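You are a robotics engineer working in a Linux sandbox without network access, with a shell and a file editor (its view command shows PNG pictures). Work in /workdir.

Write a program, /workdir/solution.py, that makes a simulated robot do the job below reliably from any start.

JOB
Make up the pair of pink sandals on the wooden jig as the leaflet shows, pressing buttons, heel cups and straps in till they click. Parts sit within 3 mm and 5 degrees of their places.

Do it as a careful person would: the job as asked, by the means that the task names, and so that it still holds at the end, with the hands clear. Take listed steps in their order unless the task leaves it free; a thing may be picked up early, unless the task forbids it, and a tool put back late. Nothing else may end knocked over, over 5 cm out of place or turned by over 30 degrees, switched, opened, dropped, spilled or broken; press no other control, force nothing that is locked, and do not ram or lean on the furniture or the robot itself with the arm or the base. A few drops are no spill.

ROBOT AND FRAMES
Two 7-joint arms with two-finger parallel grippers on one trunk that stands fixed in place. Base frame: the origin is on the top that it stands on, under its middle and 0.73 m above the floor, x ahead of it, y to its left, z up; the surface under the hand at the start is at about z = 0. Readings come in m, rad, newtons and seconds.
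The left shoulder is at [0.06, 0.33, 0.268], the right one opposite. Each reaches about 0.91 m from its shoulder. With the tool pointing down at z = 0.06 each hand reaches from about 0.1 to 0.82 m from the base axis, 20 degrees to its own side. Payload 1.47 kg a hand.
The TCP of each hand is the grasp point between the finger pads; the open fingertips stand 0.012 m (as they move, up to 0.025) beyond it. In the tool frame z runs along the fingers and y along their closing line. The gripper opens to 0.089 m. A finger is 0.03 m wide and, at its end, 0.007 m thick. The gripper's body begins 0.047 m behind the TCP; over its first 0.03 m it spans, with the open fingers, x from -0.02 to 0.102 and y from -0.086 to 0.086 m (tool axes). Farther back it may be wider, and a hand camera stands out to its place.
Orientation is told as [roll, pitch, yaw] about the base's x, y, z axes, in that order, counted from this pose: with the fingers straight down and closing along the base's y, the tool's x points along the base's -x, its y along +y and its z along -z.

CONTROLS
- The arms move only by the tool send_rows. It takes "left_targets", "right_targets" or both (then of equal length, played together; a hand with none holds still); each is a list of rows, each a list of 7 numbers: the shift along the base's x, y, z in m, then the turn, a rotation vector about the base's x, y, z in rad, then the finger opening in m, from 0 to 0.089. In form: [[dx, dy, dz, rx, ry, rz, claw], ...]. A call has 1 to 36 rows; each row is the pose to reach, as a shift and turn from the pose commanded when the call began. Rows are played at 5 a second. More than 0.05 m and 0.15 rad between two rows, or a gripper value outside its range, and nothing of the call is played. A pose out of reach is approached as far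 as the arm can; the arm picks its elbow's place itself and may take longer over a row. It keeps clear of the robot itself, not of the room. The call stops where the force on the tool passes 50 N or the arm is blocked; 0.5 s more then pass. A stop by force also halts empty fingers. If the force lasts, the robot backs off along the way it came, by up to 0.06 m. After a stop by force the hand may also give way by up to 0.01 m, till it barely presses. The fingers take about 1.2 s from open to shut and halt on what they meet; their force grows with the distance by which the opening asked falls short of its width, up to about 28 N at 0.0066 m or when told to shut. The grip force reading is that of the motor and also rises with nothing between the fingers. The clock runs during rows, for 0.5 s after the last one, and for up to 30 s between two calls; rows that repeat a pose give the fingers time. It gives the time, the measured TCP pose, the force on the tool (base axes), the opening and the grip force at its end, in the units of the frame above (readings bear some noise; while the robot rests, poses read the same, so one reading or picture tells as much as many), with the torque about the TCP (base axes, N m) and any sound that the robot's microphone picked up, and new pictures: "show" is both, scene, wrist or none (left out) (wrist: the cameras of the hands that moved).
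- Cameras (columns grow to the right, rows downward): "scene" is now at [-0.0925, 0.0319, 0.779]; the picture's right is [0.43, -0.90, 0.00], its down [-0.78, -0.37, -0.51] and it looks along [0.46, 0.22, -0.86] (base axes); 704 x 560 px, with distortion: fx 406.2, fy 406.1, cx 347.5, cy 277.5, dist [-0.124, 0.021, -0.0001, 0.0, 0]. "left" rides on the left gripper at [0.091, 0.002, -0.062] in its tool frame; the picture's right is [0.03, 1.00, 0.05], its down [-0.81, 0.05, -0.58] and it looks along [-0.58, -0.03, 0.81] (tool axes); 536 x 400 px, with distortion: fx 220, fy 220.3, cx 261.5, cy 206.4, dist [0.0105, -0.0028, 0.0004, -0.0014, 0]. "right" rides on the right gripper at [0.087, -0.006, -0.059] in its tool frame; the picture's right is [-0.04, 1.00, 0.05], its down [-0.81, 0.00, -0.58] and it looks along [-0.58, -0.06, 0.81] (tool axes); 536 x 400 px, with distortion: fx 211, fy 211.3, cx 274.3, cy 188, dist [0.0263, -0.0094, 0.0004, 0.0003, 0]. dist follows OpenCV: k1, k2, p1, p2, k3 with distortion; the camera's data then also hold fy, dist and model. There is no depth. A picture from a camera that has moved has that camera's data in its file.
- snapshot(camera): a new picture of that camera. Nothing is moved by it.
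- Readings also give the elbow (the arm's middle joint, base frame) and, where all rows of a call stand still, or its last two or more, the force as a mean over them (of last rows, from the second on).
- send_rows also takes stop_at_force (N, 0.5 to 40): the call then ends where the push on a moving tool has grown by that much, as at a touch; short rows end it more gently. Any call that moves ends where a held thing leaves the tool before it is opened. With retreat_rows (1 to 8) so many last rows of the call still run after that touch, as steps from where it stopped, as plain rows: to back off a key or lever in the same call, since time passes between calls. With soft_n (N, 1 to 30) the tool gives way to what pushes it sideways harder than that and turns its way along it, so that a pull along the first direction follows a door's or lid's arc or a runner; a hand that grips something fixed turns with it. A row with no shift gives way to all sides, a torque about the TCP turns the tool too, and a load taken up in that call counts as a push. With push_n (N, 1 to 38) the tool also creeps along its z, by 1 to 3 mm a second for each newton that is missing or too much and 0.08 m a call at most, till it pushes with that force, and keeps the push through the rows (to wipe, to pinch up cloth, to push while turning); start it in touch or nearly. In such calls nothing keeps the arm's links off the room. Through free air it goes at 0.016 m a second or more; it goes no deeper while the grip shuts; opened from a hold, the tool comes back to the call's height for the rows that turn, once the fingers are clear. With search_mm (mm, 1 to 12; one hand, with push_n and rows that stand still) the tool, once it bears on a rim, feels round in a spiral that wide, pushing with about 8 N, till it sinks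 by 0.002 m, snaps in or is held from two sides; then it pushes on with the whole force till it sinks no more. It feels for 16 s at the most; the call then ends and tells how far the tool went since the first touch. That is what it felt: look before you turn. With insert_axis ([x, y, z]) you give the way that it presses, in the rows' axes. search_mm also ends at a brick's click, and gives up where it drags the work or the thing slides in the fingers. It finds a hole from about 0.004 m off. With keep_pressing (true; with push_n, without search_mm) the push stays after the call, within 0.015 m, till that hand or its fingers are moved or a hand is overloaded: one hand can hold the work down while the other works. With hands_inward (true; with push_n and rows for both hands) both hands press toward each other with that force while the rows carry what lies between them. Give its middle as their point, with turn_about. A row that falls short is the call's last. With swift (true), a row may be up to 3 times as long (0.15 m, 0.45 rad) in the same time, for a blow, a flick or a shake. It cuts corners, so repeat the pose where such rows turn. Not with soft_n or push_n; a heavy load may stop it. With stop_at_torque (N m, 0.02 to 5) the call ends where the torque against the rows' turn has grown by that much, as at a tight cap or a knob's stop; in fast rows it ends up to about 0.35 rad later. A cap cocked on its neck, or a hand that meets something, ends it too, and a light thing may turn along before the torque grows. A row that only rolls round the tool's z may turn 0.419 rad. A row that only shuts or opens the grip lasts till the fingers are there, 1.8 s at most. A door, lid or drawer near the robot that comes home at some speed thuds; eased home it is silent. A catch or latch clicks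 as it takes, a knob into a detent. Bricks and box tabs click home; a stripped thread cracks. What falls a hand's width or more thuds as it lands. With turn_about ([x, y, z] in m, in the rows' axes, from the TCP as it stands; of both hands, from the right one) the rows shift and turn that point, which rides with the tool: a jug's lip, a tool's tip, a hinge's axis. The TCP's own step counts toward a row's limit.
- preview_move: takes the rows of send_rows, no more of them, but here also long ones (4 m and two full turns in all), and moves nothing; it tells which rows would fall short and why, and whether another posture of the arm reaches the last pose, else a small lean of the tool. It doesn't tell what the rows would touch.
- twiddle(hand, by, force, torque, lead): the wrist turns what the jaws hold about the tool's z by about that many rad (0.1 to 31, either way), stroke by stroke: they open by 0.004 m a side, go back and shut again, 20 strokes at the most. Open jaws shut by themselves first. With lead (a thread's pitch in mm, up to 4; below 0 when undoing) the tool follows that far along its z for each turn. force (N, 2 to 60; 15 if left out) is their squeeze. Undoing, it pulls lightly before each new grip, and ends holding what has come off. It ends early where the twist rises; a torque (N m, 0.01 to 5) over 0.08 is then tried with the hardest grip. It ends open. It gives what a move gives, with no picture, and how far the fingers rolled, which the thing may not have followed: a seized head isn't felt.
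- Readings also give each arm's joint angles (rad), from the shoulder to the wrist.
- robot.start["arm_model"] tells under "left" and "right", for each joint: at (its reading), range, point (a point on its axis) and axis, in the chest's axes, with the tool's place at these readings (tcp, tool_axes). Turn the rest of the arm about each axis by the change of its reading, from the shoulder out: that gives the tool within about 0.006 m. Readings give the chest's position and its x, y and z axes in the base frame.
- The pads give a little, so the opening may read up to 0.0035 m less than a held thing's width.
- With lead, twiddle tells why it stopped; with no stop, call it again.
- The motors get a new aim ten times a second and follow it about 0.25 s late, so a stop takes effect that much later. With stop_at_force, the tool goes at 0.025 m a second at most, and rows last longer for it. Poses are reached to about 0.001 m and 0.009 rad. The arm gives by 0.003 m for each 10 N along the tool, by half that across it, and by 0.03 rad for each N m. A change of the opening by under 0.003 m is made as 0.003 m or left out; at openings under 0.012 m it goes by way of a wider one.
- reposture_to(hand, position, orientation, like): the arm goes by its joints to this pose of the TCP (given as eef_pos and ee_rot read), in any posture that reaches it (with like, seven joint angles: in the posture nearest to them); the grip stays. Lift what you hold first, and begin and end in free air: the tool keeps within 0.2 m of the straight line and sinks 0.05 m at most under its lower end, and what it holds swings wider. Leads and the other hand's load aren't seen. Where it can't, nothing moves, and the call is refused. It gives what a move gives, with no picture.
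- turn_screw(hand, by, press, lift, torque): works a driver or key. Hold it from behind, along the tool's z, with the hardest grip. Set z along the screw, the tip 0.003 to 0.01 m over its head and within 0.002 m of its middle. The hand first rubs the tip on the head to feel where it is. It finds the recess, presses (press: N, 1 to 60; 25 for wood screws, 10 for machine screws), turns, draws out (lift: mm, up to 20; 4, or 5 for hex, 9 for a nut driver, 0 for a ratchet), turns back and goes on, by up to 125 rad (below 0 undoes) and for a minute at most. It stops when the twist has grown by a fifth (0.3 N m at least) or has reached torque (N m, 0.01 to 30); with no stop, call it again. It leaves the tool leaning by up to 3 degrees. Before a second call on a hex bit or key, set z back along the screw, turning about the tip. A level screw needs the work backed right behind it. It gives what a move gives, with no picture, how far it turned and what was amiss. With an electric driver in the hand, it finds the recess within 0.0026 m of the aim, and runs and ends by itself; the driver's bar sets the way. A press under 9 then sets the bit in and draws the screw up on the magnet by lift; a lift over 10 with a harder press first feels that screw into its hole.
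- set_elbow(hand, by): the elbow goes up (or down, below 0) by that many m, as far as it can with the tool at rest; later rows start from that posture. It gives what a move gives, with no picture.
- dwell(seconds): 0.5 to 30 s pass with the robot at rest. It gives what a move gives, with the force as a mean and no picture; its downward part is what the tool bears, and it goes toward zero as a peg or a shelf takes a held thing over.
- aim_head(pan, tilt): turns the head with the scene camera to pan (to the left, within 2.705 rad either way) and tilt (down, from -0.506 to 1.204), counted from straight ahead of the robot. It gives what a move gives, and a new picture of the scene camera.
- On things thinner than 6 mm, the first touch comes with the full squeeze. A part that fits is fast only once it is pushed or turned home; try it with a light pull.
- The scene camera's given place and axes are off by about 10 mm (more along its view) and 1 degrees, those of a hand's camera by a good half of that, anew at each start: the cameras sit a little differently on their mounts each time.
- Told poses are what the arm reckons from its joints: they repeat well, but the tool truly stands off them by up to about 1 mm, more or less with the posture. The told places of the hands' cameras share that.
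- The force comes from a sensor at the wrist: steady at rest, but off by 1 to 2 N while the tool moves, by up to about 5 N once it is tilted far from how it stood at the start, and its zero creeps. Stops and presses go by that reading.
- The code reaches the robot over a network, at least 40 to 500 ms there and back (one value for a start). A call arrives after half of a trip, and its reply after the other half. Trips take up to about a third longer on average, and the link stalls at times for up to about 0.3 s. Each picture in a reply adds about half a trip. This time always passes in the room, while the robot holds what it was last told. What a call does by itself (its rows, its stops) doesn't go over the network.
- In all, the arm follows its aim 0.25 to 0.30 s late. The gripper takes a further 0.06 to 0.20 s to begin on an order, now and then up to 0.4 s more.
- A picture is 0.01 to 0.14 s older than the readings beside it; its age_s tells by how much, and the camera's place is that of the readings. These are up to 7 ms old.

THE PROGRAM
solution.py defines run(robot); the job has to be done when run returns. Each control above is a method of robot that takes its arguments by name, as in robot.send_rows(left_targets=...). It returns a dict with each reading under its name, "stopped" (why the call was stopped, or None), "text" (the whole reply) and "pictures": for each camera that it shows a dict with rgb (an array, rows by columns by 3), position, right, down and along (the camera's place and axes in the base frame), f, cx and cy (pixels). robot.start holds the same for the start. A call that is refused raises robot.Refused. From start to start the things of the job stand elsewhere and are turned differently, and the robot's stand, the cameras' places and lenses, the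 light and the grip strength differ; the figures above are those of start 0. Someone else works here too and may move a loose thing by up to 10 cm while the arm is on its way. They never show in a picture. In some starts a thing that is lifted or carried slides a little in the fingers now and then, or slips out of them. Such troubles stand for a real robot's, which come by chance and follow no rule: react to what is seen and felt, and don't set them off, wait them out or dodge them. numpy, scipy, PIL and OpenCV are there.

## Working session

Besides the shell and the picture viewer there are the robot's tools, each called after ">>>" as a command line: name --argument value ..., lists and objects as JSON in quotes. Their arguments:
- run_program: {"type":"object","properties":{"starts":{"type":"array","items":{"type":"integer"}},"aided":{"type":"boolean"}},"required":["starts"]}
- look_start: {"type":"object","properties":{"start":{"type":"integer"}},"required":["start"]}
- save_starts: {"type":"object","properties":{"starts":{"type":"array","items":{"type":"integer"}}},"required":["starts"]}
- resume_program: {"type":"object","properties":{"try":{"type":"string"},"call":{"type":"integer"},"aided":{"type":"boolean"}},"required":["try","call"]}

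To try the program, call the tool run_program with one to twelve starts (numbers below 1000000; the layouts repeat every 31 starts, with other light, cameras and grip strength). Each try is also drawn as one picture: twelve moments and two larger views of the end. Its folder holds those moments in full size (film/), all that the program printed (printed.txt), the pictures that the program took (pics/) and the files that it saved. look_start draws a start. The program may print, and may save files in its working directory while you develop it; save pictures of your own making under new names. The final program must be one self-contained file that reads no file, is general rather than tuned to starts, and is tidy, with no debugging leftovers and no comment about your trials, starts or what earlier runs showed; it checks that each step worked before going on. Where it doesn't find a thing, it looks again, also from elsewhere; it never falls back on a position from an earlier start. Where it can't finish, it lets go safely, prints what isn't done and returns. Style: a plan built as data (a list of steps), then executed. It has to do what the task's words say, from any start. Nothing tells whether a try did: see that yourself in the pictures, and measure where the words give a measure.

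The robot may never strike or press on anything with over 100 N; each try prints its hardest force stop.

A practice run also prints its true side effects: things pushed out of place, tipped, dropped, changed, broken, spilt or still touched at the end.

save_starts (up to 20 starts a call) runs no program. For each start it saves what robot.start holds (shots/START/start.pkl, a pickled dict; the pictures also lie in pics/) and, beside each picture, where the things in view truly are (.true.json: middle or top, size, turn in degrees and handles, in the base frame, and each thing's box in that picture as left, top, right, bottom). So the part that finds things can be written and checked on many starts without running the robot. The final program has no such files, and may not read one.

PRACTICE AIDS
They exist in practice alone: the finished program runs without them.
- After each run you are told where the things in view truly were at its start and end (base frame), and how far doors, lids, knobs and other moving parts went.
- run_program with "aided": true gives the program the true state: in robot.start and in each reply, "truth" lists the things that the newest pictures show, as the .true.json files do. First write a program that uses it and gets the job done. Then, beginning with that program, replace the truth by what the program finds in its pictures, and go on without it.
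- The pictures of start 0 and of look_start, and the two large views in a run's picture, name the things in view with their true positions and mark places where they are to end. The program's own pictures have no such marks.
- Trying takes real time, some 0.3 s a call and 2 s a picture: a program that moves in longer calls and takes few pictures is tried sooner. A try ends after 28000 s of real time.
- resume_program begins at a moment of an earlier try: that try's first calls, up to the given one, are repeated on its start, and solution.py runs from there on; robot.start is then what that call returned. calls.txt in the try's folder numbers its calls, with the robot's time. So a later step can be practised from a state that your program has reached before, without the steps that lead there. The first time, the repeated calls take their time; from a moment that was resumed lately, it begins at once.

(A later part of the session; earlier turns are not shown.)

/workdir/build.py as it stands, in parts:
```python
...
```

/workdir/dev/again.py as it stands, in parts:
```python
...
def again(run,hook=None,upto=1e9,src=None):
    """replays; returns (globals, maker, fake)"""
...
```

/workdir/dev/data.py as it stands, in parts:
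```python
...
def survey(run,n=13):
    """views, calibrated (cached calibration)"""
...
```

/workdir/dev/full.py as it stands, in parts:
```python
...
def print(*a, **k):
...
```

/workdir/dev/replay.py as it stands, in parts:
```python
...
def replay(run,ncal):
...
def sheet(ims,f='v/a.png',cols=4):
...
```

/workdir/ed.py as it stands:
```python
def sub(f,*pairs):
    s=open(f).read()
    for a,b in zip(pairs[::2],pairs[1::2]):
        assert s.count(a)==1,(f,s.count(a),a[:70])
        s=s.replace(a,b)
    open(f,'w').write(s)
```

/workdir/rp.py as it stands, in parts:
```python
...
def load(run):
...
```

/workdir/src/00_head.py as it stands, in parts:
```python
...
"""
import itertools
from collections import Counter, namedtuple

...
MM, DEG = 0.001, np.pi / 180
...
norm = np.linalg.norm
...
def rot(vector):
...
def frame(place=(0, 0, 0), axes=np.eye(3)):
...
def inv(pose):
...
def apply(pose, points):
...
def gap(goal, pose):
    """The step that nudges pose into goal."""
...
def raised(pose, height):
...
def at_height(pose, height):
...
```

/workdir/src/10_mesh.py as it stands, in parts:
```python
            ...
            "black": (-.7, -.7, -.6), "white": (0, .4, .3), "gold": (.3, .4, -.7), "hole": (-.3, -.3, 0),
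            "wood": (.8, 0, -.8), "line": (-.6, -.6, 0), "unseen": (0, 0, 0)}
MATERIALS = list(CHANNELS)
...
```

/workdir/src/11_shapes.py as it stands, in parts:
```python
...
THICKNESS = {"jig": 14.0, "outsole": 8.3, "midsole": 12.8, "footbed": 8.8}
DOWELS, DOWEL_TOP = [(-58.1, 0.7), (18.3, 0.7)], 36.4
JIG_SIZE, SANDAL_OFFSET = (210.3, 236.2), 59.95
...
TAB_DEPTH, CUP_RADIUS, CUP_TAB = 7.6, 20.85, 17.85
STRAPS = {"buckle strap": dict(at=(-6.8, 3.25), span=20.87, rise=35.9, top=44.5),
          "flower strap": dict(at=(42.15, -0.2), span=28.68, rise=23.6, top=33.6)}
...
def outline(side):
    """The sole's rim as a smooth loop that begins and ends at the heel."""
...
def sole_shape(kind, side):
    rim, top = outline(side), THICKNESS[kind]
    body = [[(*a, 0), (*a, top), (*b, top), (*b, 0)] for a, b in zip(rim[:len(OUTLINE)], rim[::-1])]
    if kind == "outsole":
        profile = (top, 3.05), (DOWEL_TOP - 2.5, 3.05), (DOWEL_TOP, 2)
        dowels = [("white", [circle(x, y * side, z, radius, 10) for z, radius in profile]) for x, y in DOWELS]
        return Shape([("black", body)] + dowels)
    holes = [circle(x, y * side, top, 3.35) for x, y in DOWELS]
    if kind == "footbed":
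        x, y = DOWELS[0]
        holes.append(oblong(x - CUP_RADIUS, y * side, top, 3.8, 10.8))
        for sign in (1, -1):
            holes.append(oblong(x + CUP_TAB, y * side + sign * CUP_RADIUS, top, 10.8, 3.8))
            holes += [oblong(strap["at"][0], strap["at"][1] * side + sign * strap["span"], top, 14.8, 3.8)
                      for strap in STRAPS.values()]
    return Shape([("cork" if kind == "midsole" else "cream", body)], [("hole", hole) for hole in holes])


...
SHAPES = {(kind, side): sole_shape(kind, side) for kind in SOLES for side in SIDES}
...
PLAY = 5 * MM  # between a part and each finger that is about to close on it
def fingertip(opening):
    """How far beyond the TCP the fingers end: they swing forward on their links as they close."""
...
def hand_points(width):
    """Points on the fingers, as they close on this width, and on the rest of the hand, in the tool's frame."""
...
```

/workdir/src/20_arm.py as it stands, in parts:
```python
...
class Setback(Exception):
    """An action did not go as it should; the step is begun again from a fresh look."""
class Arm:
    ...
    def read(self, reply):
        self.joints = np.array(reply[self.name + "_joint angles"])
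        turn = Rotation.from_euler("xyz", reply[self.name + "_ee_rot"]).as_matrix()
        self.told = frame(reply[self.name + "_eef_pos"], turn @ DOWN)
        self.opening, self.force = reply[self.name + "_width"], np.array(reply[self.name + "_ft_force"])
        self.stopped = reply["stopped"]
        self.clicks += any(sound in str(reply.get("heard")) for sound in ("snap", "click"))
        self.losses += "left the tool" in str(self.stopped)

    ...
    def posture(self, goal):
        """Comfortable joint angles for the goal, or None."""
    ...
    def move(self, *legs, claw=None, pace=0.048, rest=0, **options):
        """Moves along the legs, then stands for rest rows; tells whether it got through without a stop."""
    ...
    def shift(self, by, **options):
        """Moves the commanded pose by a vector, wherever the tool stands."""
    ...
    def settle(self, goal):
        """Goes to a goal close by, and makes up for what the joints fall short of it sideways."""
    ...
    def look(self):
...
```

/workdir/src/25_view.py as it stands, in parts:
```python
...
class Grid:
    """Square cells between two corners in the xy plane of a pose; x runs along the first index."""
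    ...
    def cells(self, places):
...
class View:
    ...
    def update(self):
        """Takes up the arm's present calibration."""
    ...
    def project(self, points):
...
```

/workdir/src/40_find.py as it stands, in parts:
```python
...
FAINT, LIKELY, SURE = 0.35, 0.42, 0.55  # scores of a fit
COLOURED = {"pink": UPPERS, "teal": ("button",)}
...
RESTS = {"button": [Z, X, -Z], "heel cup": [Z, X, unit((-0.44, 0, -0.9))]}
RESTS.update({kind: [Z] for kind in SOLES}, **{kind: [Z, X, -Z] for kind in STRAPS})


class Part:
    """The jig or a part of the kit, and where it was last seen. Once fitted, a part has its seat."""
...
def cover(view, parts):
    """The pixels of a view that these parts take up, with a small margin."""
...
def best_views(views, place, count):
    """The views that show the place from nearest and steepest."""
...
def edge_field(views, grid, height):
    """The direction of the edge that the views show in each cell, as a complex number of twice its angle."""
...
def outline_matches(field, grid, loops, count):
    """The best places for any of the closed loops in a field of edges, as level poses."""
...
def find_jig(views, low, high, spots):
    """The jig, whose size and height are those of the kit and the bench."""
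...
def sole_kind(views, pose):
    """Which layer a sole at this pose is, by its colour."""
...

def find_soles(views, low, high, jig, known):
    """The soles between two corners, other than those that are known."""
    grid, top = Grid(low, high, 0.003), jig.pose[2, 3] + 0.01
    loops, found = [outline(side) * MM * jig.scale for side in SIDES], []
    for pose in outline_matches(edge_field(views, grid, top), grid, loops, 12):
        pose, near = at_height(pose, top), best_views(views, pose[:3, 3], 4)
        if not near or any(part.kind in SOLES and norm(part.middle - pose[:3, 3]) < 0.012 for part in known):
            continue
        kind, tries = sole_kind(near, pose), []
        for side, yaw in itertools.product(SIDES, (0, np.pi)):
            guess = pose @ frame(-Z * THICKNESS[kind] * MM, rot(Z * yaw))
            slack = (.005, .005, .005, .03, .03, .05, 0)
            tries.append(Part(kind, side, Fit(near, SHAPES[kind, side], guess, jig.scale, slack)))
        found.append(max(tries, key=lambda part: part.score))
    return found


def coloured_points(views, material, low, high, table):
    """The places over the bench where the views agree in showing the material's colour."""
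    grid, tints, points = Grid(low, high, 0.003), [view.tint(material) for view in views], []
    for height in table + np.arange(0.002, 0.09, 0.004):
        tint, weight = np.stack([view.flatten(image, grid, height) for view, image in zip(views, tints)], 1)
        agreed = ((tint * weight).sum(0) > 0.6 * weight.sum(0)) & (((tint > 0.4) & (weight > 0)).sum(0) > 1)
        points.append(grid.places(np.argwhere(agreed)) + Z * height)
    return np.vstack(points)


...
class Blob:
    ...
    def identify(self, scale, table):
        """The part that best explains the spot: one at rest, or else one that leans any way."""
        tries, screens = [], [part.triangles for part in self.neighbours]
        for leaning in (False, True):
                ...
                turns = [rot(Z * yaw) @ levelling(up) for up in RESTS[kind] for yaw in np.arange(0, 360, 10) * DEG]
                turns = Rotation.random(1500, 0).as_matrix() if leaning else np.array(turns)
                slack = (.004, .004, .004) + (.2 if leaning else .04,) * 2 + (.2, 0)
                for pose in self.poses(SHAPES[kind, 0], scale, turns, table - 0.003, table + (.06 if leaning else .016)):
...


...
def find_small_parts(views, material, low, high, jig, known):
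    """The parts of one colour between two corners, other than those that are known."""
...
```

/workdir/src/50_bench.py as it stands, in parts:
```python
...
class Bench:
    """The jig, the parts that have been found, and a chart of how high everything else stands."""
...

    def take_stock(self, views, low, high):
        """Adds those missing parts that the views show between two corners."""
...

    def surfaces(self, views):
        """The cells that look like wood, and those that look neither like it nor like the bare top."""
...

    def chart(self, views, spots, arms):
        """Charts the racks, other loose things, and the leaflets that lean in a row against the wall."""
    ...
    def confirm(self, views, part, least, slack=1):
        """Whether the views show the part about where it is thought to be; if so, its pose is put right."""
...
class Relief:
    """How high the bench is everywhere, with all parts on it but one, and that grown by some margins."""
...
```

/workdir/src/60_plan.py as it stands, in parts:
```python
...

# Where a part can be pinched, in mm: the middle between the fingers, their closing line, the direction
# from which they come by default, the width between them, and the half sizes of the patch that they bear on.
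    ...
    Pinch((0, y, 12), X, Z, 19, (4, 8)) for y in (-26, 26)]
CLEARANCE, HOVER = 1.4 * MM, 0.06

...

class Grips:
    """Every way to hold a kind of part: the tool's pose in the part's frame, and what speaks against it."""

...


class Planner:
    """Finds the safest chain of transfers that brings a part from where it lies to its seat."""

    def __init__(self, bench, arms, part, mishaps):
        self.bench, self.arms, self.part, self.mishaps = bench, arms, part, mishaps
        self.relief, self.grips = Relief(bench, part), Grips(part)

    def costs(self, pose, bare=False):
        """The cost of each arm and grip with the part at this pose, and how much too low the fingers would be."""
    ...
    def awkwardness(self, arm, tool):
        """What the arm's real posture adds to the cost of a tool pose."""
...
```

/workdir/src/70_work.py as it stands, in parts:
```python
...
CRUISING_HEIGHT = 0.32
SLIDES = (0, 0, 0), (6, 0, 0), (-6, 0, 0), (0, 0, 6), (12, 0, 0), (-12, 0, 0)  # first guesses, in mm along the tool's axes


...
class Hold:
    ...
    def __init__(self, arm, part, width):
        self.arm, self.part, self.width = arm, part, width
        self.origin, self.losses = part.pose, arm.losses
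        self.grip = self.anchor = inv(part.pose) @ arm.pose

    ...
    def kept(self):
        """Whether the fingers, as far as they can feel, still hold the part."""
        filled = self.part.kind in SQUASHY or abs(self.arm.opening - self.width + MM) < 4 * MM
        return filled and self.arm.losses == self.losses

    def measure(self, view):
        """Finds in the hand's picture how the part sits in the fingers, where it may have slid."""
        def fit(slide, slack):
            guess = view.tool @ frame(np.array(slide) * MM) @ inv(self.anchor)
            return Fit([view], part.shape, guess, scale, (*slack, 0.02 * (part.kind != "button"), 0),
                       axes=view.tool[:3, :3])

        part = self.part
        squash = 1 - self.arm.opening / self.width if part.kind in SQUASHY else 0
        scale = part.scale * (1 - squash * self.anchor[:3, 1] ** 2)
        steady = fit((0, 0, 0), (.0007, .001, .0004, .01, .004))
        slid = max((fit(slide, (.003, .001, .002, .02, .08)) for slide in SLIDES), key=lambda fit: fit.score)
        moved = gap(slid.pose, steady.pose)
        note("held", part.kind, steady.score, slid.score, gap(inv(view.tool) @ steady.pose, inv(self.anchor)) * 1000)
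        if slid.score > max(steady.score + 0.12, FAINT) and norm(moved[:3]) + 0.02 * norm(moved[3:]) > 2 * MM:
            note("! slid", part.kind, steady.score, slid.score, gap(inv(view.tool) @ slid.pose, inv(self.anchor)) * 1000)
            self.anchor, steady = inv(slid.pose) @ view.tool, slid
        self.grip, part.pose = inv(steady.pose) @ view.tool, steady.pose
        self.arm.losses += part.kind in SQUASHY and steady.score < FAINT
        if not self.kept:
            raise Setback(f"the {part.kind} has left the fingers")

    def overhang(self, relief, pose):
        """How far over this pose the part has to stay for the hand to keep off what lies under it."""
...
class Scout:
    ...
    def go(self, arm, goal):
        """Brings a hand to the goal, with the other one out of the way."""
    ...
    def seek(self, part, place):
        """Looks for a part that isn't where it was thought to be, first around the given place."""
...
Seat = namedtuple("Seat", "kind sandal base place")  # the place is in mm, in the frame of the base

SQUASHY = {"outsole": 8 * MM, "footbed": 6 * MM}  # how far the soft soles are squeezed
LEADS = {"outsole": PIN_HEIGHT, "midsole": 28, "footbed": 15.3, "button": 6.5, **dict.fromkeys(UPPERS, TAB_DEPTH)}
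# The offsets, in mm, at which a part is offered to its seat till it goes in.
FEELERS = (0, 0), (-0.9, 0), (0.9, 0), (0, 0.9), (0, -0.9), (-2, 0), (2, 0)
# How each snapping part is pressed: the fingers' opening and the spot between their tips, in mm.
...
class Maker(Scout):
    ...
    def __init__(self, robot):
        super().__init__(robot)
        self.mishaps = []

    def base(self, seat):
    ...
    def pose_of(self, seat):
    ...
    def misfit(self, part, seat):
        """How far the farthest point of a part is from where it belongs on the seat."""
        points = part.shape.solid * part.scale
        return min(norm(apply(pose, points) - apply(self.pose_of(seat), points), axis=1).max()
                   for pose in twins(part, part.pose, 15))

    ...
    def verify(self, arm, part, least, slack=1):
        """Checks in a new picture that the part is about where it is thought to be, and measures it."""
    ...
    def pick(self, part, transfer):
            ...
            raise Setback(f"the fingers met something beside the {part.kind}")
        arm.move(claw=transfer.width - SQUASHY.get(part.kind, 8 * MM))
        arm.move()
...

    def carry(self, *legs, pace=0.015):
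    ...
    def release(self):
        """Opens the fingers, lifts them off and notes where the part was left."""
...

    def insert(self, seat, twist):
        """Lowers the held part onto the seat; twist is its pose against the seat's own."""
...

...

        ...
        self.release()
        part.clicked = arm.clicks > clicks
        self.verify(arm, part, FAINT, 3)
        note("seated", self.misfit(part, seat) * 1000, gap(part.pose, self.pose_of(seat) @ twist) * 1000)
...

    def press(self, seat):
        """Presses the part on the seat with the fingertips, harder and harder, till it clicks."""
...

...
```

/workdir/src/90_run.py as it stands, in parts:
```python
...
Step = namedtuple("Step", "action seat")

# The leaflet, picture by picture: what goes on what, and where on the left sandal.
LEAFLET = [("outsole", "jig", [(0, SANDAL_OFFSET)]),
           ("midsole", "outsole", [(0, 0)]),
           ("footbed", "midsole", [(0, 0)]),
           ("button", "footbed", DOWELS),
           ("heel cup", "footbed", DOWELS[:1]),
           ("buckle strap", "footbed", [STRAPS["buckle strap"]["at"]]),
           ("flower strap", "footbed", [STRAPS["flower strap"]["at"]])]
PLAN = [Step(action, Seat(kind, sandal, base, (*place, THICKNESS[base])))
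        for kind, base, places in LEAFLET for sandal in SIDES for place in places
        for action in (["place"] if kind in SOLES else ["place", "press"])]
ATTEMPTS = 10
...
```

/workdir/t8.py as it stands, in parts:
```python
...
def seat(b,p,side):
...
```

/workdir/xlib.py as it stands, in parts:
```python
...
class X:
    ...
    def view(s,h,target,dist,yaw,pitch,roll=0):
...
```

View /workdir/v/a.png

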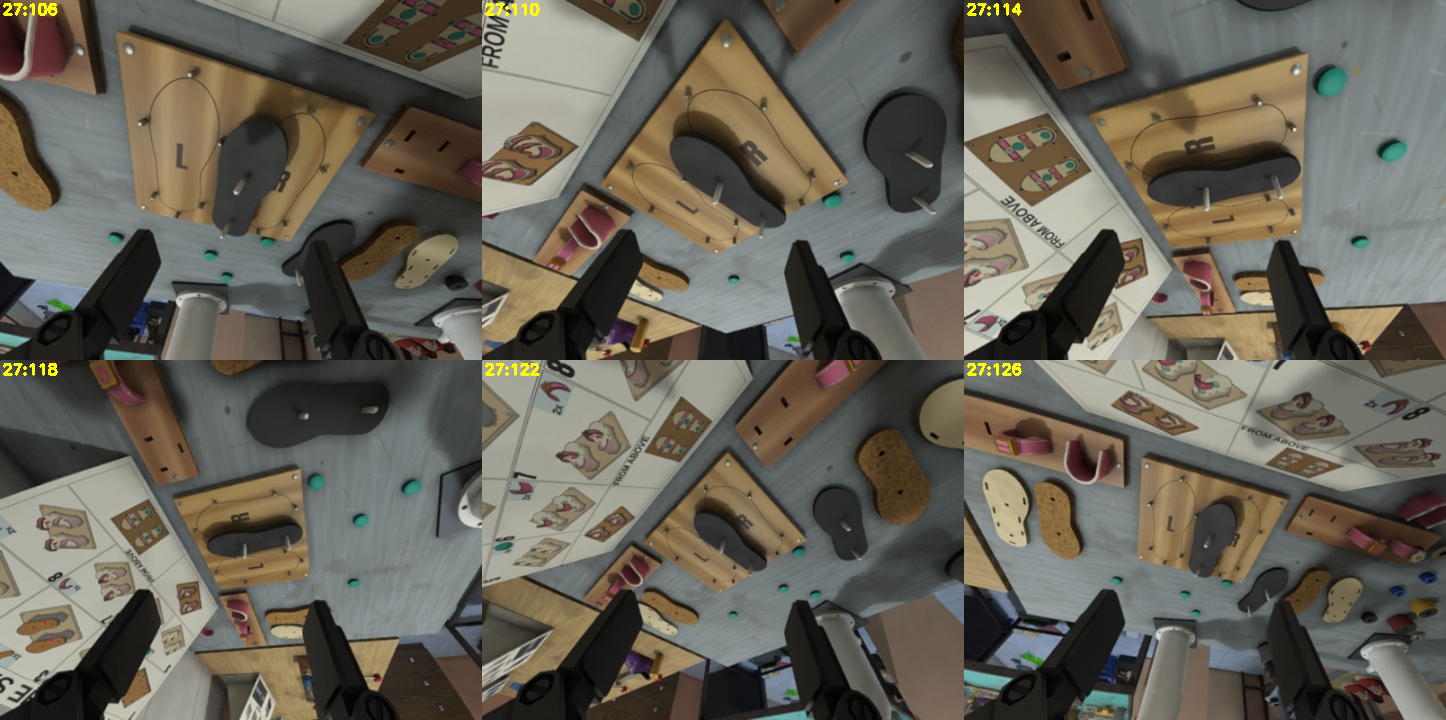

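```bash
cd /workdir && python - <<'E'
from ed import sub
sub('src/00_head.py','import itertools\n','import functools\nimport itertools\n')
sub('src/10_mesh.py','''"wood": (.8, 0, -.8), "line"''','''"dowel": (-.3, 0, 1), "wood": (.8, 0, -.8), "line"''')
sub('src/11_shapes.py','dowels = [("white",','dowels = [("dowel",')
sub('src/20_arm.py','''        self.opening, self.force = reply[self.name + "_width"], np.array(reply[self.name + "_ft_force"])
        self.stopped = reply["stopped"]
''','''        self.opening, self.squeeze = reply[self.name + "_width"], reply[self.name + "_gripper_force"]
        self.force, self.stopped = np.array(reply[self.name + "_ft_force"]), reply["stopped"]
''')
s=open('src/40_find.py').read()
a=s.index('def find_soles');b=s.index('def coloured_points')
s=s[:a]+'''def find_soles(views, low, high, jig, known, height, leans):
    """The soles between two corners that have their top about so high, other than those that are known."""
    grid, top = Grid(low, high, 0.003), jig.pose[2, 3] + height
    loops, found = [outline(side) * MM * jig.scale for side in SIDES], []
    for pose in outline_matches(edge_field(views, grid, top), grid, loops, 12):
        pose = at_height(pose, top)
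        if not (near := best_views(views, pose[:3, 3], 4)):
            continue
        kind, tries = sole_kind(near, pose), []
        alike = [part for part in known if part.kind == kind]
        if len(alike) > 1 or any(norm((part.middle - pose[:3, 3])[:2]) < 0.02 for part in alike):
            continue
        for side, yaw, lean in itertools.product([-part.side for part in alike] or SIDES, (0, np.pi), leans):
            guess = pose @ frame(-Z * THICKNESS[kind] * MM, rot(lean) @ rot(Z * yaw))
            fit = Fit(near, SHAPES[kind, side], guess, jig.scale, (.005,) * 3 + (.05,) * 3 + (0,), (9, 6, 4, 2.5, 1.5))
            tries.append(Part(kind, side, fit))
        found.append(max(tries, key=lambda part: part.score))
    return found


'''+s[b:]
s=s.replace('''RESTS.update({kind: [Z] for kind in SOLES}, **{kind: [Z, X, -Z] for kind in STRAPS})
''','''RESTS.update({kind: [Z] for kind in SOLES}, **{kind: [Z, X, -Z] for kind in STRAPS})
# The heights and leans at which soles are looked for: flat on the bench first, then propped on other things.
LEVELS = [(0.01, [0 * X])] + [(height, [0 * X, .25 * X, -.25 * X, .17 * Y, -.17 * Y]) for height in (.022, .036, .05)]
''').replace('''                turns = Rotation.random(1500, 0).as_matrix() if leaning else np.array(turns)
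''','''                turns = np.array(turns + list(Rotation.random(1500, 0).as_matrix()) * leaning)
''')
open('src/40_find.py','w').write(s)
s=open('src/50_bench.py').read()
a=s.index('    def take_stock');b=s.index('    def surfaces')
s=s[:a]+'''    def lacks(self, kinds):
        return any(kind in kinds for kind, _ in self.missing)

    def admit(self, found, least):
        """Adds those of the found parts that are missing, the surest first."""
        for part in sorted(found, key=lambda part: -part.score):
            twice = any(other.kind == part.kind and norm(other.middle - part.middle) < 0.012 for other in self.parts)
            if part.score > least and (part.kind, part.side) in self.missing and not twice:
                self.parts.append(part)

    def take_stock(self, views, low, high):
        """Adds those missing parts that the views show between two corners."""
        found = []
        for level in LEVELS:
            if self.lacks(SOLES):
                found += find_soles(views, low, high, self.jig, self.parts, *level)
                self.admit(found, SURE)
        for material in COLOURED:
            if self.lacks(COLOURED[material]):
                found += find_small_parts(views, material, low, high, self.jig, self.parts)
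        self.admit(found, LIKELY)

'''+s[b:]
open('src/50_bench.py','w').write(s)

s=open('src/60_plan.py').read()
a=s.index('# Where a part can be pinched');b=s.index('CLEARANCE, HOVER')
s=s[:a]+'''# Where a part can be pinched, in mm: the middle between the fingers, their closing line, the width between
# them, the half length and height of the patch that they bear on, and how far aside of it they may be set.
# Only the first pinch of a kind holds it well enough to fit it; the others serve to move or turn it.
Pinch = namedtuple("Pinch", "middle closing width patch asides", defaults=[(0,)])
PINCHES = {(kind, side): [Pinch((x, y * side, THICKNESS[kind] / 2), rot(Z * side * yaw * DEG) @ Y, width,
                                (14, THICKNESS[kind] / 2))
                          for x, y, yaw, width in ((-23, 2.6, 2.7, 54.8), (36, 0, 0, 70.4), (-45, 1.5, 3, 54.3))]
           for kind in SOLES for side in SIDES}
PINCHES.update({("outsole", side): PINCHES["outsole", side] + [
    Pinch((DOWELS[1][0], DOWELS[1][1] * side, 23), closing, 6.1, (4, 11)) for closing in (X, Y)] for side in SIDES})
ASIDES = 0, -6, 6, -12, 12
PINCHES["button", 0] = [Pinch((0, 0, 4), Y, 23, (4, 4), ASIDES)]
PINCHES["heel cup", 0] = [Pinch((10, 0, 11), Y, 45.2, (12, 10), ASIDES),
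                          *(Pinch((13, CUP_RADIUS * side, 12), Y, 4, (11, 10)) for side in SIDES)]
PINCHES["buckle strap", 0] = [Pinch((0, 0, 6), Y, 45.5, (9.5, 5.5), ASIDES),
                              *(Pinch((0, 17 * side, 20), X, 19, (4, 12)) for side in SIDES),
                              *(Pinch((0, 20.7 * side, 3), Y, 4.4, (9.5, 7), (-6, 6)) for side in SIDES)]
PINCHES["flower strap", 0] = [Pinch((0, 0, 5), Y, 61.2, (9.5, 4.5), ASIDES),
                              *(Pinch((0, 26 * side, 12), X, 19, (4, 8)) for side in SIDES),
                              *(Pinch((0, 28.5 * side, 1), Y, 4.4, (9.5, 5), (-9, 9)) for side in SIDES)]
'''+s[b:]
a=s.index('class Grips');b=s.index('class Planner')
s=s[:a]+'''@functools.cache
class Grips:
    """Every way to hold a kind of part: the tool's pose in the part's frame, and what speaks against it."""

    def __init__(self, kind, side, scale):
        rows = [(*row, number == 0) for number, pinch in enumerate(PINCHES[kind, side])
                for row in self.variants(SHAPES[kind, side], scale, pinch, 3.5 if number == 0 else 2)]
        self.poses, self.widths, self.costs, self.firm = map(np.array, zip(*rows))
        self.costs += 0.5 * ~self.firm + 0.4 * (self.widths < 0.01)
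        hands = {width: hand_points(width) for width in set(self.widths)}
        self.fingers, self.bodies = (np.array([apply(pose, hands[width][k]) for pose, width, *_ in rows])
                                     for k in (0, 1))

    @staticmethod
    def variants(shape, scale, pinch, fineness):
        """The pose, width and cost of the pinch at each angle and depth at which the fingers miss the rest."""
        width, middle = pinch.width * scale, np.array(pinch.middle) * scale
        patch = np.array([(x * pinch.patch[0], 0, z * pinch.patch[1])
                          for x in np.linspace(-1, 1, 9) for z in np.linspace(-1, 1, 9)]) * scale
        for angle, flip in itertools.product(np.arange(-180, 180, 15) * DEG, (0, np.pi)):
            turn = rot(Y * angle) @ rot(Z * flip)
            axes = np.c_[np.cross(Z, pinch.closing), pinch.closing, -Z] @ turn
            x, _, z = (patch @ turn).T
            rest = (shape.skin / MM * scale - middle) @ axes
            across, out, along = rest[abs(rest[:, 1]) > width / 2 + 1.2].T
            depths = np.arange(z.max() - 2, z.min() + 2, -max(1.2, z.max() / fineness))
            for depth, aside in itertools.product(depths, pinch.asides):
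                share = np.mean(((15.5 - abs(x - aside)).clip(0, 1)) * (depth + 0.5 - z).clip(0, 1))
                sweep = width / 2 + PLAY / MM + np.interp(depth - along, (0, 18, 30, 41), (9, 11, 18, 29))
                if share > 0.2 and not ((abs(across - aside) < 16.5) & (along < depth + 1) & (abs(out) < sweep)).any():
                    pose = frame((middle + axes @ (aside, 0, depth)) * MM, axes) @ frame(-Z * fingertip(width * MM))
                    yield pose, width * MM, 1 + 1.5 * (1 - share) ** 2 + 0.01 * abs(aside)


'''+s[b:]
s=s.replace('Relief(bench, part), Grips(part)','Relief(bench, part), Grips(part.kind, part.side, part.scale)')
open('src/60_plan.py','w').write(s)

sub('src/70_work.py',
'''SLIDES = (0, 0, 0), (6, 0, 0), (-6, 0, 0), (0, 0, 6), (12, 0, 0), (-12, 0, 0)  # first guesses, in mm along the tool's axes
''','''SQUEEZES = {"outsole": 11 * MM, "footbed": 6 * MM}  # these soles are soft: a harder grip would narrow their holes
# First guesses of how far a part has slid between the fingers, in mm along the tool's x and z.
SLIDES = (0, 0), (6, 0), (-6, 0), (12, 0), (-12, 0), (0, 5), (0, -5), (0, -10)
''',
'''        self.origin, self.losses = part.pose, arm.losses
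''','''        self.origin, self.losses, self.soft = part.pose, arm.losses, part.kind in SQUEEZES and width > 0.01
''',
'''        filled = self.part.kind in SQUASHY or abs(self.arm.opening - self.width + MM) < 4 * MM
        return filled and self.arm.losses == self.losses
''','''        filled = self.soft or max(self.width - 5 * MM, 1.2 * MM) < self.arm.opening < self.width + 3 * MM
        return filled and self.arm.squeeze > 0.6 and self.arm.losses == self.losses
''',
'''        def fit(slide, slack):
            guess = view.tool @ frame(np.array(slide) * MM) @ inv(self.anchor)
''','''        def fit(grip, x, z, slack):
            guess = view.tool @ frame((x * MM, 0, z * MM)) @ inv(grip)
''',
'''        part = self.part
        squash = 1 - self.arm.opening / self.width if part.kind in SQUASHY else 0
        scale = part.scale * (1 - squash * self.anchor[:3, 1] ** 2)
        steady = fit((0, 0, 0), (.0007, .001, .0004, .01, .004))
        slid = max((fit(slide, (.003, .001, .002, .02, .08)) for slide in SLIDES), key=lambda fit: fit.score)
        moved = gap(slid.pose, steady.pose)
''','''        part = self.part
        if not self.kept:
            raise Setback(f"the {part.kind} has left the fingers")
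        scale = part.scale * (1 - self.soft * (1 - self.arm.opening / self.width) * self.anchor[:3, 1] ** 2)
        steady = fit(self.anchor, 0, 0, (.0007, .001, .0004, .01, .015))
        slid = max((fit(self.grip, *slide, (.003, .001, .002, .02, .08)) for slide in SLIDES), key=lambda f: f.score)
        pixels = [view.project(apply(pose, part.shape.skin * scale)) for pose in (steady.pose, slid.pose)]
''',
'''        if slid.score > max(steady.score + 0.12, FAINT) and norm(moved[:3]) + 0.02 * norm(moved[3:]) > 2 * MM:
''','''        if slid.score > max(steady.score + 0.12, FAINT) and np.median(norm(np.subtract(*pixels), axis=1)) > 2:
''',
'''        self.arm.losses += part.kind in SQUASHY and steady.score < FAINT
        if not self.kept:
            raise Setback(f"the {part.kind} has left the fingers")
''','''        view.free[cover(view, [part])] = 0
''',
'''SQUASHY = {"outsole": 8 * MM, "footbed": 6 * MM}  # how far the soft soles are squeezed
''','''# How high over its seat, in mm, each kind of part first meets it.
''',
'FEELERS = (0, 0), (-0.9, 0), (0.9, 0), (0, 0.9), (0, -0.9), (-2, 0), (2, 0)',
'FEELERS = (0, 0), (1.2, 0), (-1.2, 0), (0, 1.2), (0, -1.2), (2.5, 0), (-2.5, 0)',
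'''        """How far the farthest point of a part is from where it belongs on the seat."""
        points = part.shape.solid * part.scale
        return min(norm(apply(pose, points) - apply(self.pose_of(seat), points), axis=1).max()
''','''        """How far a part's farthest point is off the seat; sideways, where the jig leaves play, it counts half."""
        points = part.shape.solid * part.scale
        return min(norm((apply(pose, points) - apply(self.pose_of(seat), points)) * (.5, .5, 1), axis=1).max()
''',
'SQUASHY.get(part.kind, 8 * MM)','SQUEEZES.get(part.kind, 8 * MM)',
'''        self.mishaps = []
''','''        self.mishaps, self.offers, self.silences = [], Counter(), Counter()
''',
'''        part.clicked = arm.clicks > clicks
        if not arm.move(raised(touch, 0.002)''','''        self.silences[seat] += arm.clicks == clicks and arm.pose[2, 3] < touch[2, 3] + MM
        part.clicked = arm.clicks > clicks or self.silences[seat] > 2
        if not arm.move(raised(touch, 0.002)''')
s=open('src/70_work.py').read()
a=s.index('    def insert(');b=s.index('    def press(')
s=s[:a]+'''    def over(self, seat, twist, height, aside=(0, 0)):
        """The tool's pose that holds the part over the seat; twist is the part's pose against the seat's own."""
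        return raised(self.pose_of(seat) @ frame(np.r_[aside, 0] * MM) @ twist @ self.hold.grip, height)

    def sight(self, seat, twist):
        """Measures the seat past the held part; a sole hides it, so it is looked at from both sides."""
        hold, arm, base, views = self.hold, self.hold.arm, self.base(seat), []
        asides = [self.over(seat, twist, 0.06, (0, 80 * side * seat.sandal)) for side in SIDES]
        for tool in asides if seat.kind in SOLES else [self.over(seat, twist, 0.033)]:
            if arm.posture(tool) is not None:
                self.go(arm, tool)
                views.append(arm.look())
                hold.measure(views[-1])
        if not self.bench.confirm(views, base, FAINT, 0.4):
            raise Setback(f"the {base.kind} isn't to be seen where it was")

    def offer(self, seat, twist, aside):
        """Lowers the held part toward the seat, a little aside of it; tells whether it went in."""
        hold, arm, part = self.hold, self.hold.arm, self.hold.part
        lead, sole = LEADS[part.kind] * MM * part.scale, part.kind in SOLES
        start = self.over(seat, twist, lead + 0.004)
        self.carry(at_height(start, max(arm.pose[2, 3], start[2, 3])), start)
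        hold.measure(view := arm.look())
        if not sole:
            self.bench.confirm([view], self.base(seat), LIKELY, 0.2)
        lowest = max(-MM if sole else 1.5 * MM, hold.overhang(Relief(self.bench, part), self.pose_of(seat) @ twist))
        if lowest > lead - 3.5 * MM:
            raise Setback(f"the {part.kind} has slid too deep between the fingers")
        arm.settle(self.over(seat, twist, lead + 0.002, aside))
        feet, height = np.array([(x * MM * sole, 0, 0) for x, _ in DOWELS]), lead
        for _ in range(3):
            through = arm.shift(Z * (self.over(seat, twist, lowest)[2, 3] - arm.pose[2, 3]), pace=0.002,
                                stop_at_force=4 if hold.soft else 7)
            if sole:
                hold.measure(arm.look())
            before, height = height, apply(inv(self.pose_of(seat)) @ arm.pose @ inv(hold.grip), feet)[:, 2].max()
            note("push", part.kind, lowest * 1000, height * 1000, gap(arm.pose, self.over(seat, twist, 0))[:3] * 1000, arm.force)
            if through or not lowest + 2.2 * MM < height < before - MM:
                break
        return height < max(lowest + 2.2 * MM, lead - 6 * MM) or not hold.kept

    def insert(self, seat, twist):
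        """Sets the held part on the seat, and checks it there."""
        arm, part, clicks = self.hold.arm, self.hold.part, self.hold.arm.clicks
        self.sight(seat, twist)
        for number in range(len(FEELERS)):
            self.offers[seat] += number > 0
            aside = FEELERS[self.offers[seat] % len(FEELERS) if number else 0]
            if self.offer(seat, twist, aside) or arm.clicks > clicks:
                break
            note("! miss", part.kind, aside)
        else:
            raise Setback(f"the {part.kind} didn't go onto its seat")
        self.release()
        part.clicked = arm.clicks > clicks
        self.verify(arm, part, FAINT, 3)
        note("seated", self.misfit(part, seat) * 1000, gap(part.pose, self.pose_of(seat) @ twist) * 1000)
        if self.misfit(part, seat) > (3 if part.kind in SOLES else 4.5) * MM:
            self.seek(part, part.middle)
            raise Setback(f"the {part.kind} doesn't sit on its seat")
        part.seat = seat

'''+s[b:]
open('src/70_work.py','w').write(s)
sub('src/90_run.py','''# The leaflet, picture by picture: what goes on what, and where on the left sandal.
LEAFLET = [("outsole", "jig", [(0, SANDAL_OFFSET)]),
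           ("midsole", "outsole", [(0, 0)]),
           ("footbed", "midsole", [(0, 0)]),
           ("button", "footbed", DOWELS),
           ("heel cup", "footbed", DOWELS[:1]),
           ("buckle strap", "footbed", [STRAPS["buckle strap"]["at"]]),
           ("flower strap", "footbed", [STRAPS["flower strap"]["at"]])]
PLAN = [Step(action, Seat(kind, sandal, base, (*place, THICKNESS[base])))
        for kind, base, places in LEAFLET for sandal in SIDES for place in places
''','''# The leaflet, picture by picture: the part, the layers that it goes on, and its places on the left sandal.
LEAFLET = [("outsole", ["jig"], [(0, SANDAL_OFFSET)]),
           ("midsole", ["outsole"], [(0, 0)]),
           ("footbed", ["outsole", "midsole"], [(0, 0)]),
           ("button", ["footbed"], DOWELS),
           ("heel cup", ["footbed"], DOWELS[:1]),
           ("buckle strap", ["footbed"], [STRAPS["buckle strap"]["at"]]),
           ("flower strap", ["footbed"], [STRAPS["flower strap"]["at"]])]
PLAN = [Step(action, Seat(kind, sandal, layers[0], (*place, sum(THICKNESS[layer] for layer in layers))))
        for kind, layers, places in LEAFLET for sandal in SIDES for place in places
''')
E
python build.py dev/rec.py dev/full.py
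cat > t14.py <<'E'
exec(open('dev/again.py').read())
import io,contextlib
# capture seek views from an old run, for testing the current finder
name,upto=sys.argv[1],int(sys.argv[2]);D=[]
def hook(F):
    t=Bench.take_stock
    def t2(self,views,low,high):
        if len(views)<8: D.append(dict(n=F.n,views=[dict(v.__dict__,arm=None) for v in views],low=low,high=high,jig=dict(self.jig.__dict__,shape=None),parts=[dict(p.__dict__,shape=None,seat=p.seat and tuple(p.seat)) for p in self.parts],truth=F.truth))
        t(self,views,low,high)
    Bench.take_stock=t2
with contextlib.redirect_stdout(io.StringIO()): mk,F=again(name,hook,upto)
print(len(D));pickle.dump(D,open(f'runs/{name}/seek.pkl','wb'))
E
cat > t15.py <<'E'
exec(open('dev/replay.py').read())
def note(*a,**k): pass
def mk(c,d): o=c.__new__(c);o.__dict__=d;return o
for name in sys.argv[1:]:
  for d in pickle.load(open(f'runs/{name}/seek.pkl','rb')):
    P=[mk(Part,dict(p,shape=SHAPES[p['kind'],p['side']])) for p in [d['jig']]+d['parts']];b=Bench(P[0],P[1:]);k=len(b.parts);t=time.time()
    b.take_stock([mk(View,v) for v in d['views']],d['low'],d['high'])
    print(name,d['n'],'%.0fs'%(time.time()-t),dict(b.missing),[(p.kind,round(p.score,2),round(np.arccos(p.pose[2,2])/DEG),min([((p.middle-q['centre'])*1000,q['tilt']) for q in d['truth'] if p.kind in q['name']],key=lambda x:norm(x[0]),default=0)) for p in b.parts[k:]])
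E
export OMP_NUM_THREADS=1; python t14.py 017_start27 128 & python t14.py 017_start61 332; wait; python t15.py 017_start27 017_start61
```

```text
1848 lines
names ok True
2
3
017_start27 114 0s {} [('outsole', np.float64(0.73), 16, (array([-0.16, -0.44,  0.39]), 16))]
017_start27 126 1s {} [('outsole', np.float64(0.74), 16, (array([-0.17, -0.41,  0.37]), 16))]
017_start61 119 0s {} [('outsole', np.float64(0.71), 1, (array([0.59, 0.26, 0.86]), 0))]
017_start61 318 2s {} [('footbed', np.float64(0.9), 0, (array([ 0.13, -0.05,  0.12]), 0))]
017_start61 330 3s {} [('footbed', np.float64(0.9), 0, (array([ 0.15, -0.05,  0.15]), 0))]
```

```bash
cd /workdir && export OMP_NUM_THREADS=1; sed -i '1a def note(*a,**k): pass' t8.py; (python t8.py 013_start34 013_start39 013_start43 > /tmp/a.txt &  python t8.py 013_start56 013_start57 013_start61 > /tmp/b.txt; wait); cat /tmp/a.txt /tmp/b.txt | sed 's/| out.*| but//'
```

```text
013_start34 15s {} []
  r29>30 3.8 l0>0 1.3 (4s) | hee l0>0 1.4 | hee l0>0 1.8 | buc l1>0 4.6 l60>30 3.4 l0>0 1.1 (8s) | buc l60>30 3.1 l0>0 1.1 (4s) | flo l2>0 5.0 l60>30 3.4 l0>0 1.1 (8s) | flo l16>15 4.5 l60>30 3.2 l0>0 1.1 (8s)
013_start39 16s {} []
  r1>0 1.9 | hee l1>0 2.0 | hee r1>0 1.2 | buc NONE [0.79 0.54 0.01] (4s) | buc l1>0 1.8 | flo l1>0 4.9 l60>30 3.2 l0>0 1.1 (8s) | flo r1>0 4.3 l60>30 3.3 l0>0 1.1 (8s)
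013_start43 19s {} []
  l0>0 1.2 | hee r0>0 1.4 | hee r30>30 3.2 l0>0 1.0 (4s) | buc l1>0 4.4 r60>30 3.3 l0>0 1.1 (8s) | buc r1>0 5.1 l60>30 3.4 l0>0 1.1 (8s) | flo l58>30 3.7 l0>0 1.1 (4s) | flo r2>0* 5.5 l60>30 3.4 l0>0 1.1 (8s)
013_start56 18s {} []
  l0>0 1.1 | hee r16>15 2.9 l0>0 1.0 (4s) | hee r1>0* 3.5 l0>0 1.0 (4s) | buc l2>0 4.5 l60>30 3.4 l0>0 1.1 (8s) | buc r1>0 1.2 | flo l2>0 4.9 r60>30 3.4 l0>0 1.1 (8s) | flo r58>30 3.5 l0>0 1.1 (4s)
013_start57 15s {} [('button', np.float64(0.63))]
  l30>30 3.6 l0>0 1.5 (4s) | hee l32>30 2.7 l0>0 1.1 (4s) | hee l15>15 2.9 l0>0 1.4 (4s) | buc l2>0 4.4 l30>60 3.3 l0>0 1.1 (8s) | buc l1>0 1.2 | flo l0>0 1.1 | flo l2>0 4.3 l60>30 3.3 l0>0 1.1 (8s)
013_start61 20s {} []
  l1>0 1.2 | hee l0>0 1.0 | hee r1>0 1.0 | buc l2>0 5.3 l30>60 3.2 l0>0 1.1 (9s) | buc l30>60 3.4 l0>0 1.1 (4s) | flo l16>15 5.4 l60>30 3.2 l0>0 1.1 (8s) | flo l59>30 4.6 l0>0 1.1 (4s)
```

```bash
cd /workdir && export OMP_NUM_THREADS=1; grep "transfer buckle" runs/017_start39/log.txt | head -2; cat > t16.py <<'E'
exec(open('dev/data.py').read())
def note(*a,**k): pass
arms,V,cloud,T=survey('013_start39');b=Bench(find_jig(V,*WORK_AREA,cloud),[]);b.take_stock(V,*WORK_AREA);b.chart(V,cloud,arms)
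p=min(b.parts,key=lambda p:norm(p.middle-(.79,.54,0)));P=Planner(b,arms,p,[]);G=P.grips;print(len(G.poses),Counter((G.widths*1000).round().tolist()))
c,low=P.costs(p.pose);tools=p.pose@G.poses;lean=np.arccos(-tools[:,2,2].clip(-1,1))/DEG
for w in sorted(set(G.widths)):
    m=(G.widths==w)&(lean<68);k=np.flatnonzero(m&np.isfinite(c[0]));k=sorted(k,key=lambda i:c[0,i]+low[i]*1000)[:3]
    print(round(w*1000),m.sum(),[(round(lean[i]),round(float(c[0,i]),2),round(low[i]*1000.,1),P.awkwardness(arms[0],tools[i])) for i in k])
r=P.relief;cc=b.grid.cells(p.middle);im=cv2.applyColorMap((np.sqrt(r.levels[SNUG]/.1)*255).clip(0,255).astype(np.uint8),cv2.COLORMAP_JET)
for q in b.grid.cells(p.skin): im[*q]=255
im=cv2.resize(im[cc[0]-40:cc[0]+40,cc[1]-40:cc[1]+40][::-1,::-1],(400,400),interpolation=0)
vs=best_views(V,p.middle,2);ims=[]
for v in vs:
    u=v.project(p.middle);ims.append(cv2.resize(cv2.getRectSubPix(v.raw[...,::-1].copy(),(130,130),tuple(map(float,u))),(400,400),interpolation=2))
sheet([im]+ims,cols=3)
E
python t16.py
```

```text
[499 t591] transfer buckle strap left False 5.986 [0.8  0.54 0.01] [0.46 0.46 0.01] 0.021 14.939 15.0
[522 t624] transfer buckle strap left False 3.165 [0.47 0.47 0.01] [0.47 0.47 0.01] 0.047 29.804 60.0
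1718 Counter({47.0: 1164, 20.0: 296, 5.0: 258})
5 94 []
20 0 []
47 444 []
```

View /workdir/v/a.png

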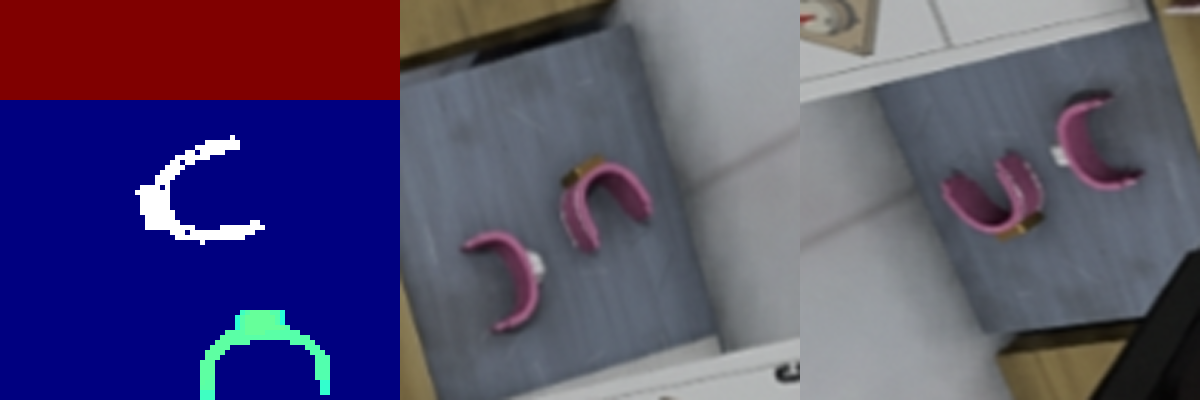

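```bash
cd /workdir && export OMP_NUM_THREADS=1; python - <<'E'
from ed import sub
s=open('src/60_plan.py').read()
a=s.index('ASIDES = 0');b=s.index('CLEARANCE, HOVER')
s=s[:a]+'''ASIDES = 0, -6, 6, -12, 12
PINCHES["button", 0] = [Pinch((0, 0, 4), Y, 23, (4, 4), ASIDES)]
PINCHES["heel cup", 0] = [
    Pinch((10, 0, 11), Y, 45.2, (12, 10), ASIDES),
    *(Pinch((13, CUP_RADIUS * side, 12), Y, 4, (11, 10)) for side in SIDES),
    *(Pinch((3.7, 3.5 * side, 10), rot(Z * side * 43.6 * DEG) @ X, 56, (5, 9)) for side in SIDES)]
PINCHES["buckle strap", 0] = [
    Pinch((0, 0, 6), Y, 45.5, (9.5, 5.5), ASIDES),
    *(Pinch((0, 17 * side, 20), X, 19, (4, 12)) for side in SIDES),
    *(Pinch((0, 20.7 * side, 3), Y, 4.4, (9.5, 7), (-6, 6)) for side in SIDES),
    *(Pinch((0, -6 * side, 18.5), rot(X * side * -31 * DEG) @ Z, 60.7, (5, 6)) for side in SIDES)]
PINCHES["flower strap", 0] = [
    Pinch((0, 0, 5), Y, 61.2, (9.5, 4.5), ASIDES),
    *(Pinch((0, 26 * side, 12), X, 19, (4, 8)) for side in SIDES),
    *(Pinch((0, 28.5 * side, 1), Y, 4.4, (9.5, 5), (-9, 9)) for side in SIDES),
    Pinch((0, 0, 26.4), Z, 14.3, (15, 9.5))]
'''+s[b:]
open('src/60_plan.py','w').write(s)
sub('src/60_plan.py','''        for angle, flip in itertools.product(np.arange(-180, 180, 15) * DEG, (0, np.pi)):
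            turn = rot(Y * angle) @ rot(Z * flip)
            axes = np.c_[np.cross(Z, pinch.closing), pinch.closing, -Z] @ turn
''','''        coming = X if pinch.closing[2] > 0.5 else Z
        for angle, flip in itertools.product(np.arange(-180, 180, 15) * DEG, (0, np.pi)):
            turn = rot(Y * angle) @ rot(Z * flip)
            axes = np.c_[np.cross(coming, pinch.closing), pinch.closing, -coming] @ turn
''','''        self.costs += 0.5 * ~self.firm + 0.4 * (self.widths < 0.01)
''','''        self.costs += (0.5 + 0.7 * (kind not in SOLES)) * ~self.firm + 0.4 * (self.widths < 0.01) * (kind in SOLES)
''')
E
python t16.py; python t8.py 013_start39 013_start56 | sed 's/| out.*| but//'; python build.py dev/rec.py dev/full.py
```

```text
2006 Counter({47.0: 1164, 20.0: 296, 63.0: 288, 5.0: 258})
5 94 []
20 0 []
47 444 []
63 108 [(29, 0.39, np.float32(0.0), np.float64(0.07081682695924417)), (14, 0.5, np.float32(0.0), np.float64(0.029022726992331927)), (14, 0.5, np.float32(0.0), np.float64(0.02914588079031624))]
013_start39 16s {} []
  r1>0 1.9 | hee l1>0 2.0 | hee r1>0 1.2 | buc l14>15 6.1 l30>60 3.2 l0>0 1.1 (9s) | buc l1>0 1.8 | flo l1>0 4.9 l60>30 3.2 l0>0 1.1 (8s) | flo r1>0 4.3 l60>30 3.3 l0>0 1.1 (8s)
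013_start56 17s {} []
  l0>0 1.1 | hee r16>15 2.9 l0>0 1.0 (4s) | hee r1>0* 3.8 l0>0 1.0 (4s) | buc l2>0 4.5 l60>30 3.4 l0>0 1.1 (9s) | buc r1>0 1.2 | flo l2>0 4.9 r60>30 3.4 l0>0 1.1 (8s) | flo r58>30 3.5 l0>0 1.1 (4s)
1855 lines
names ok True
```

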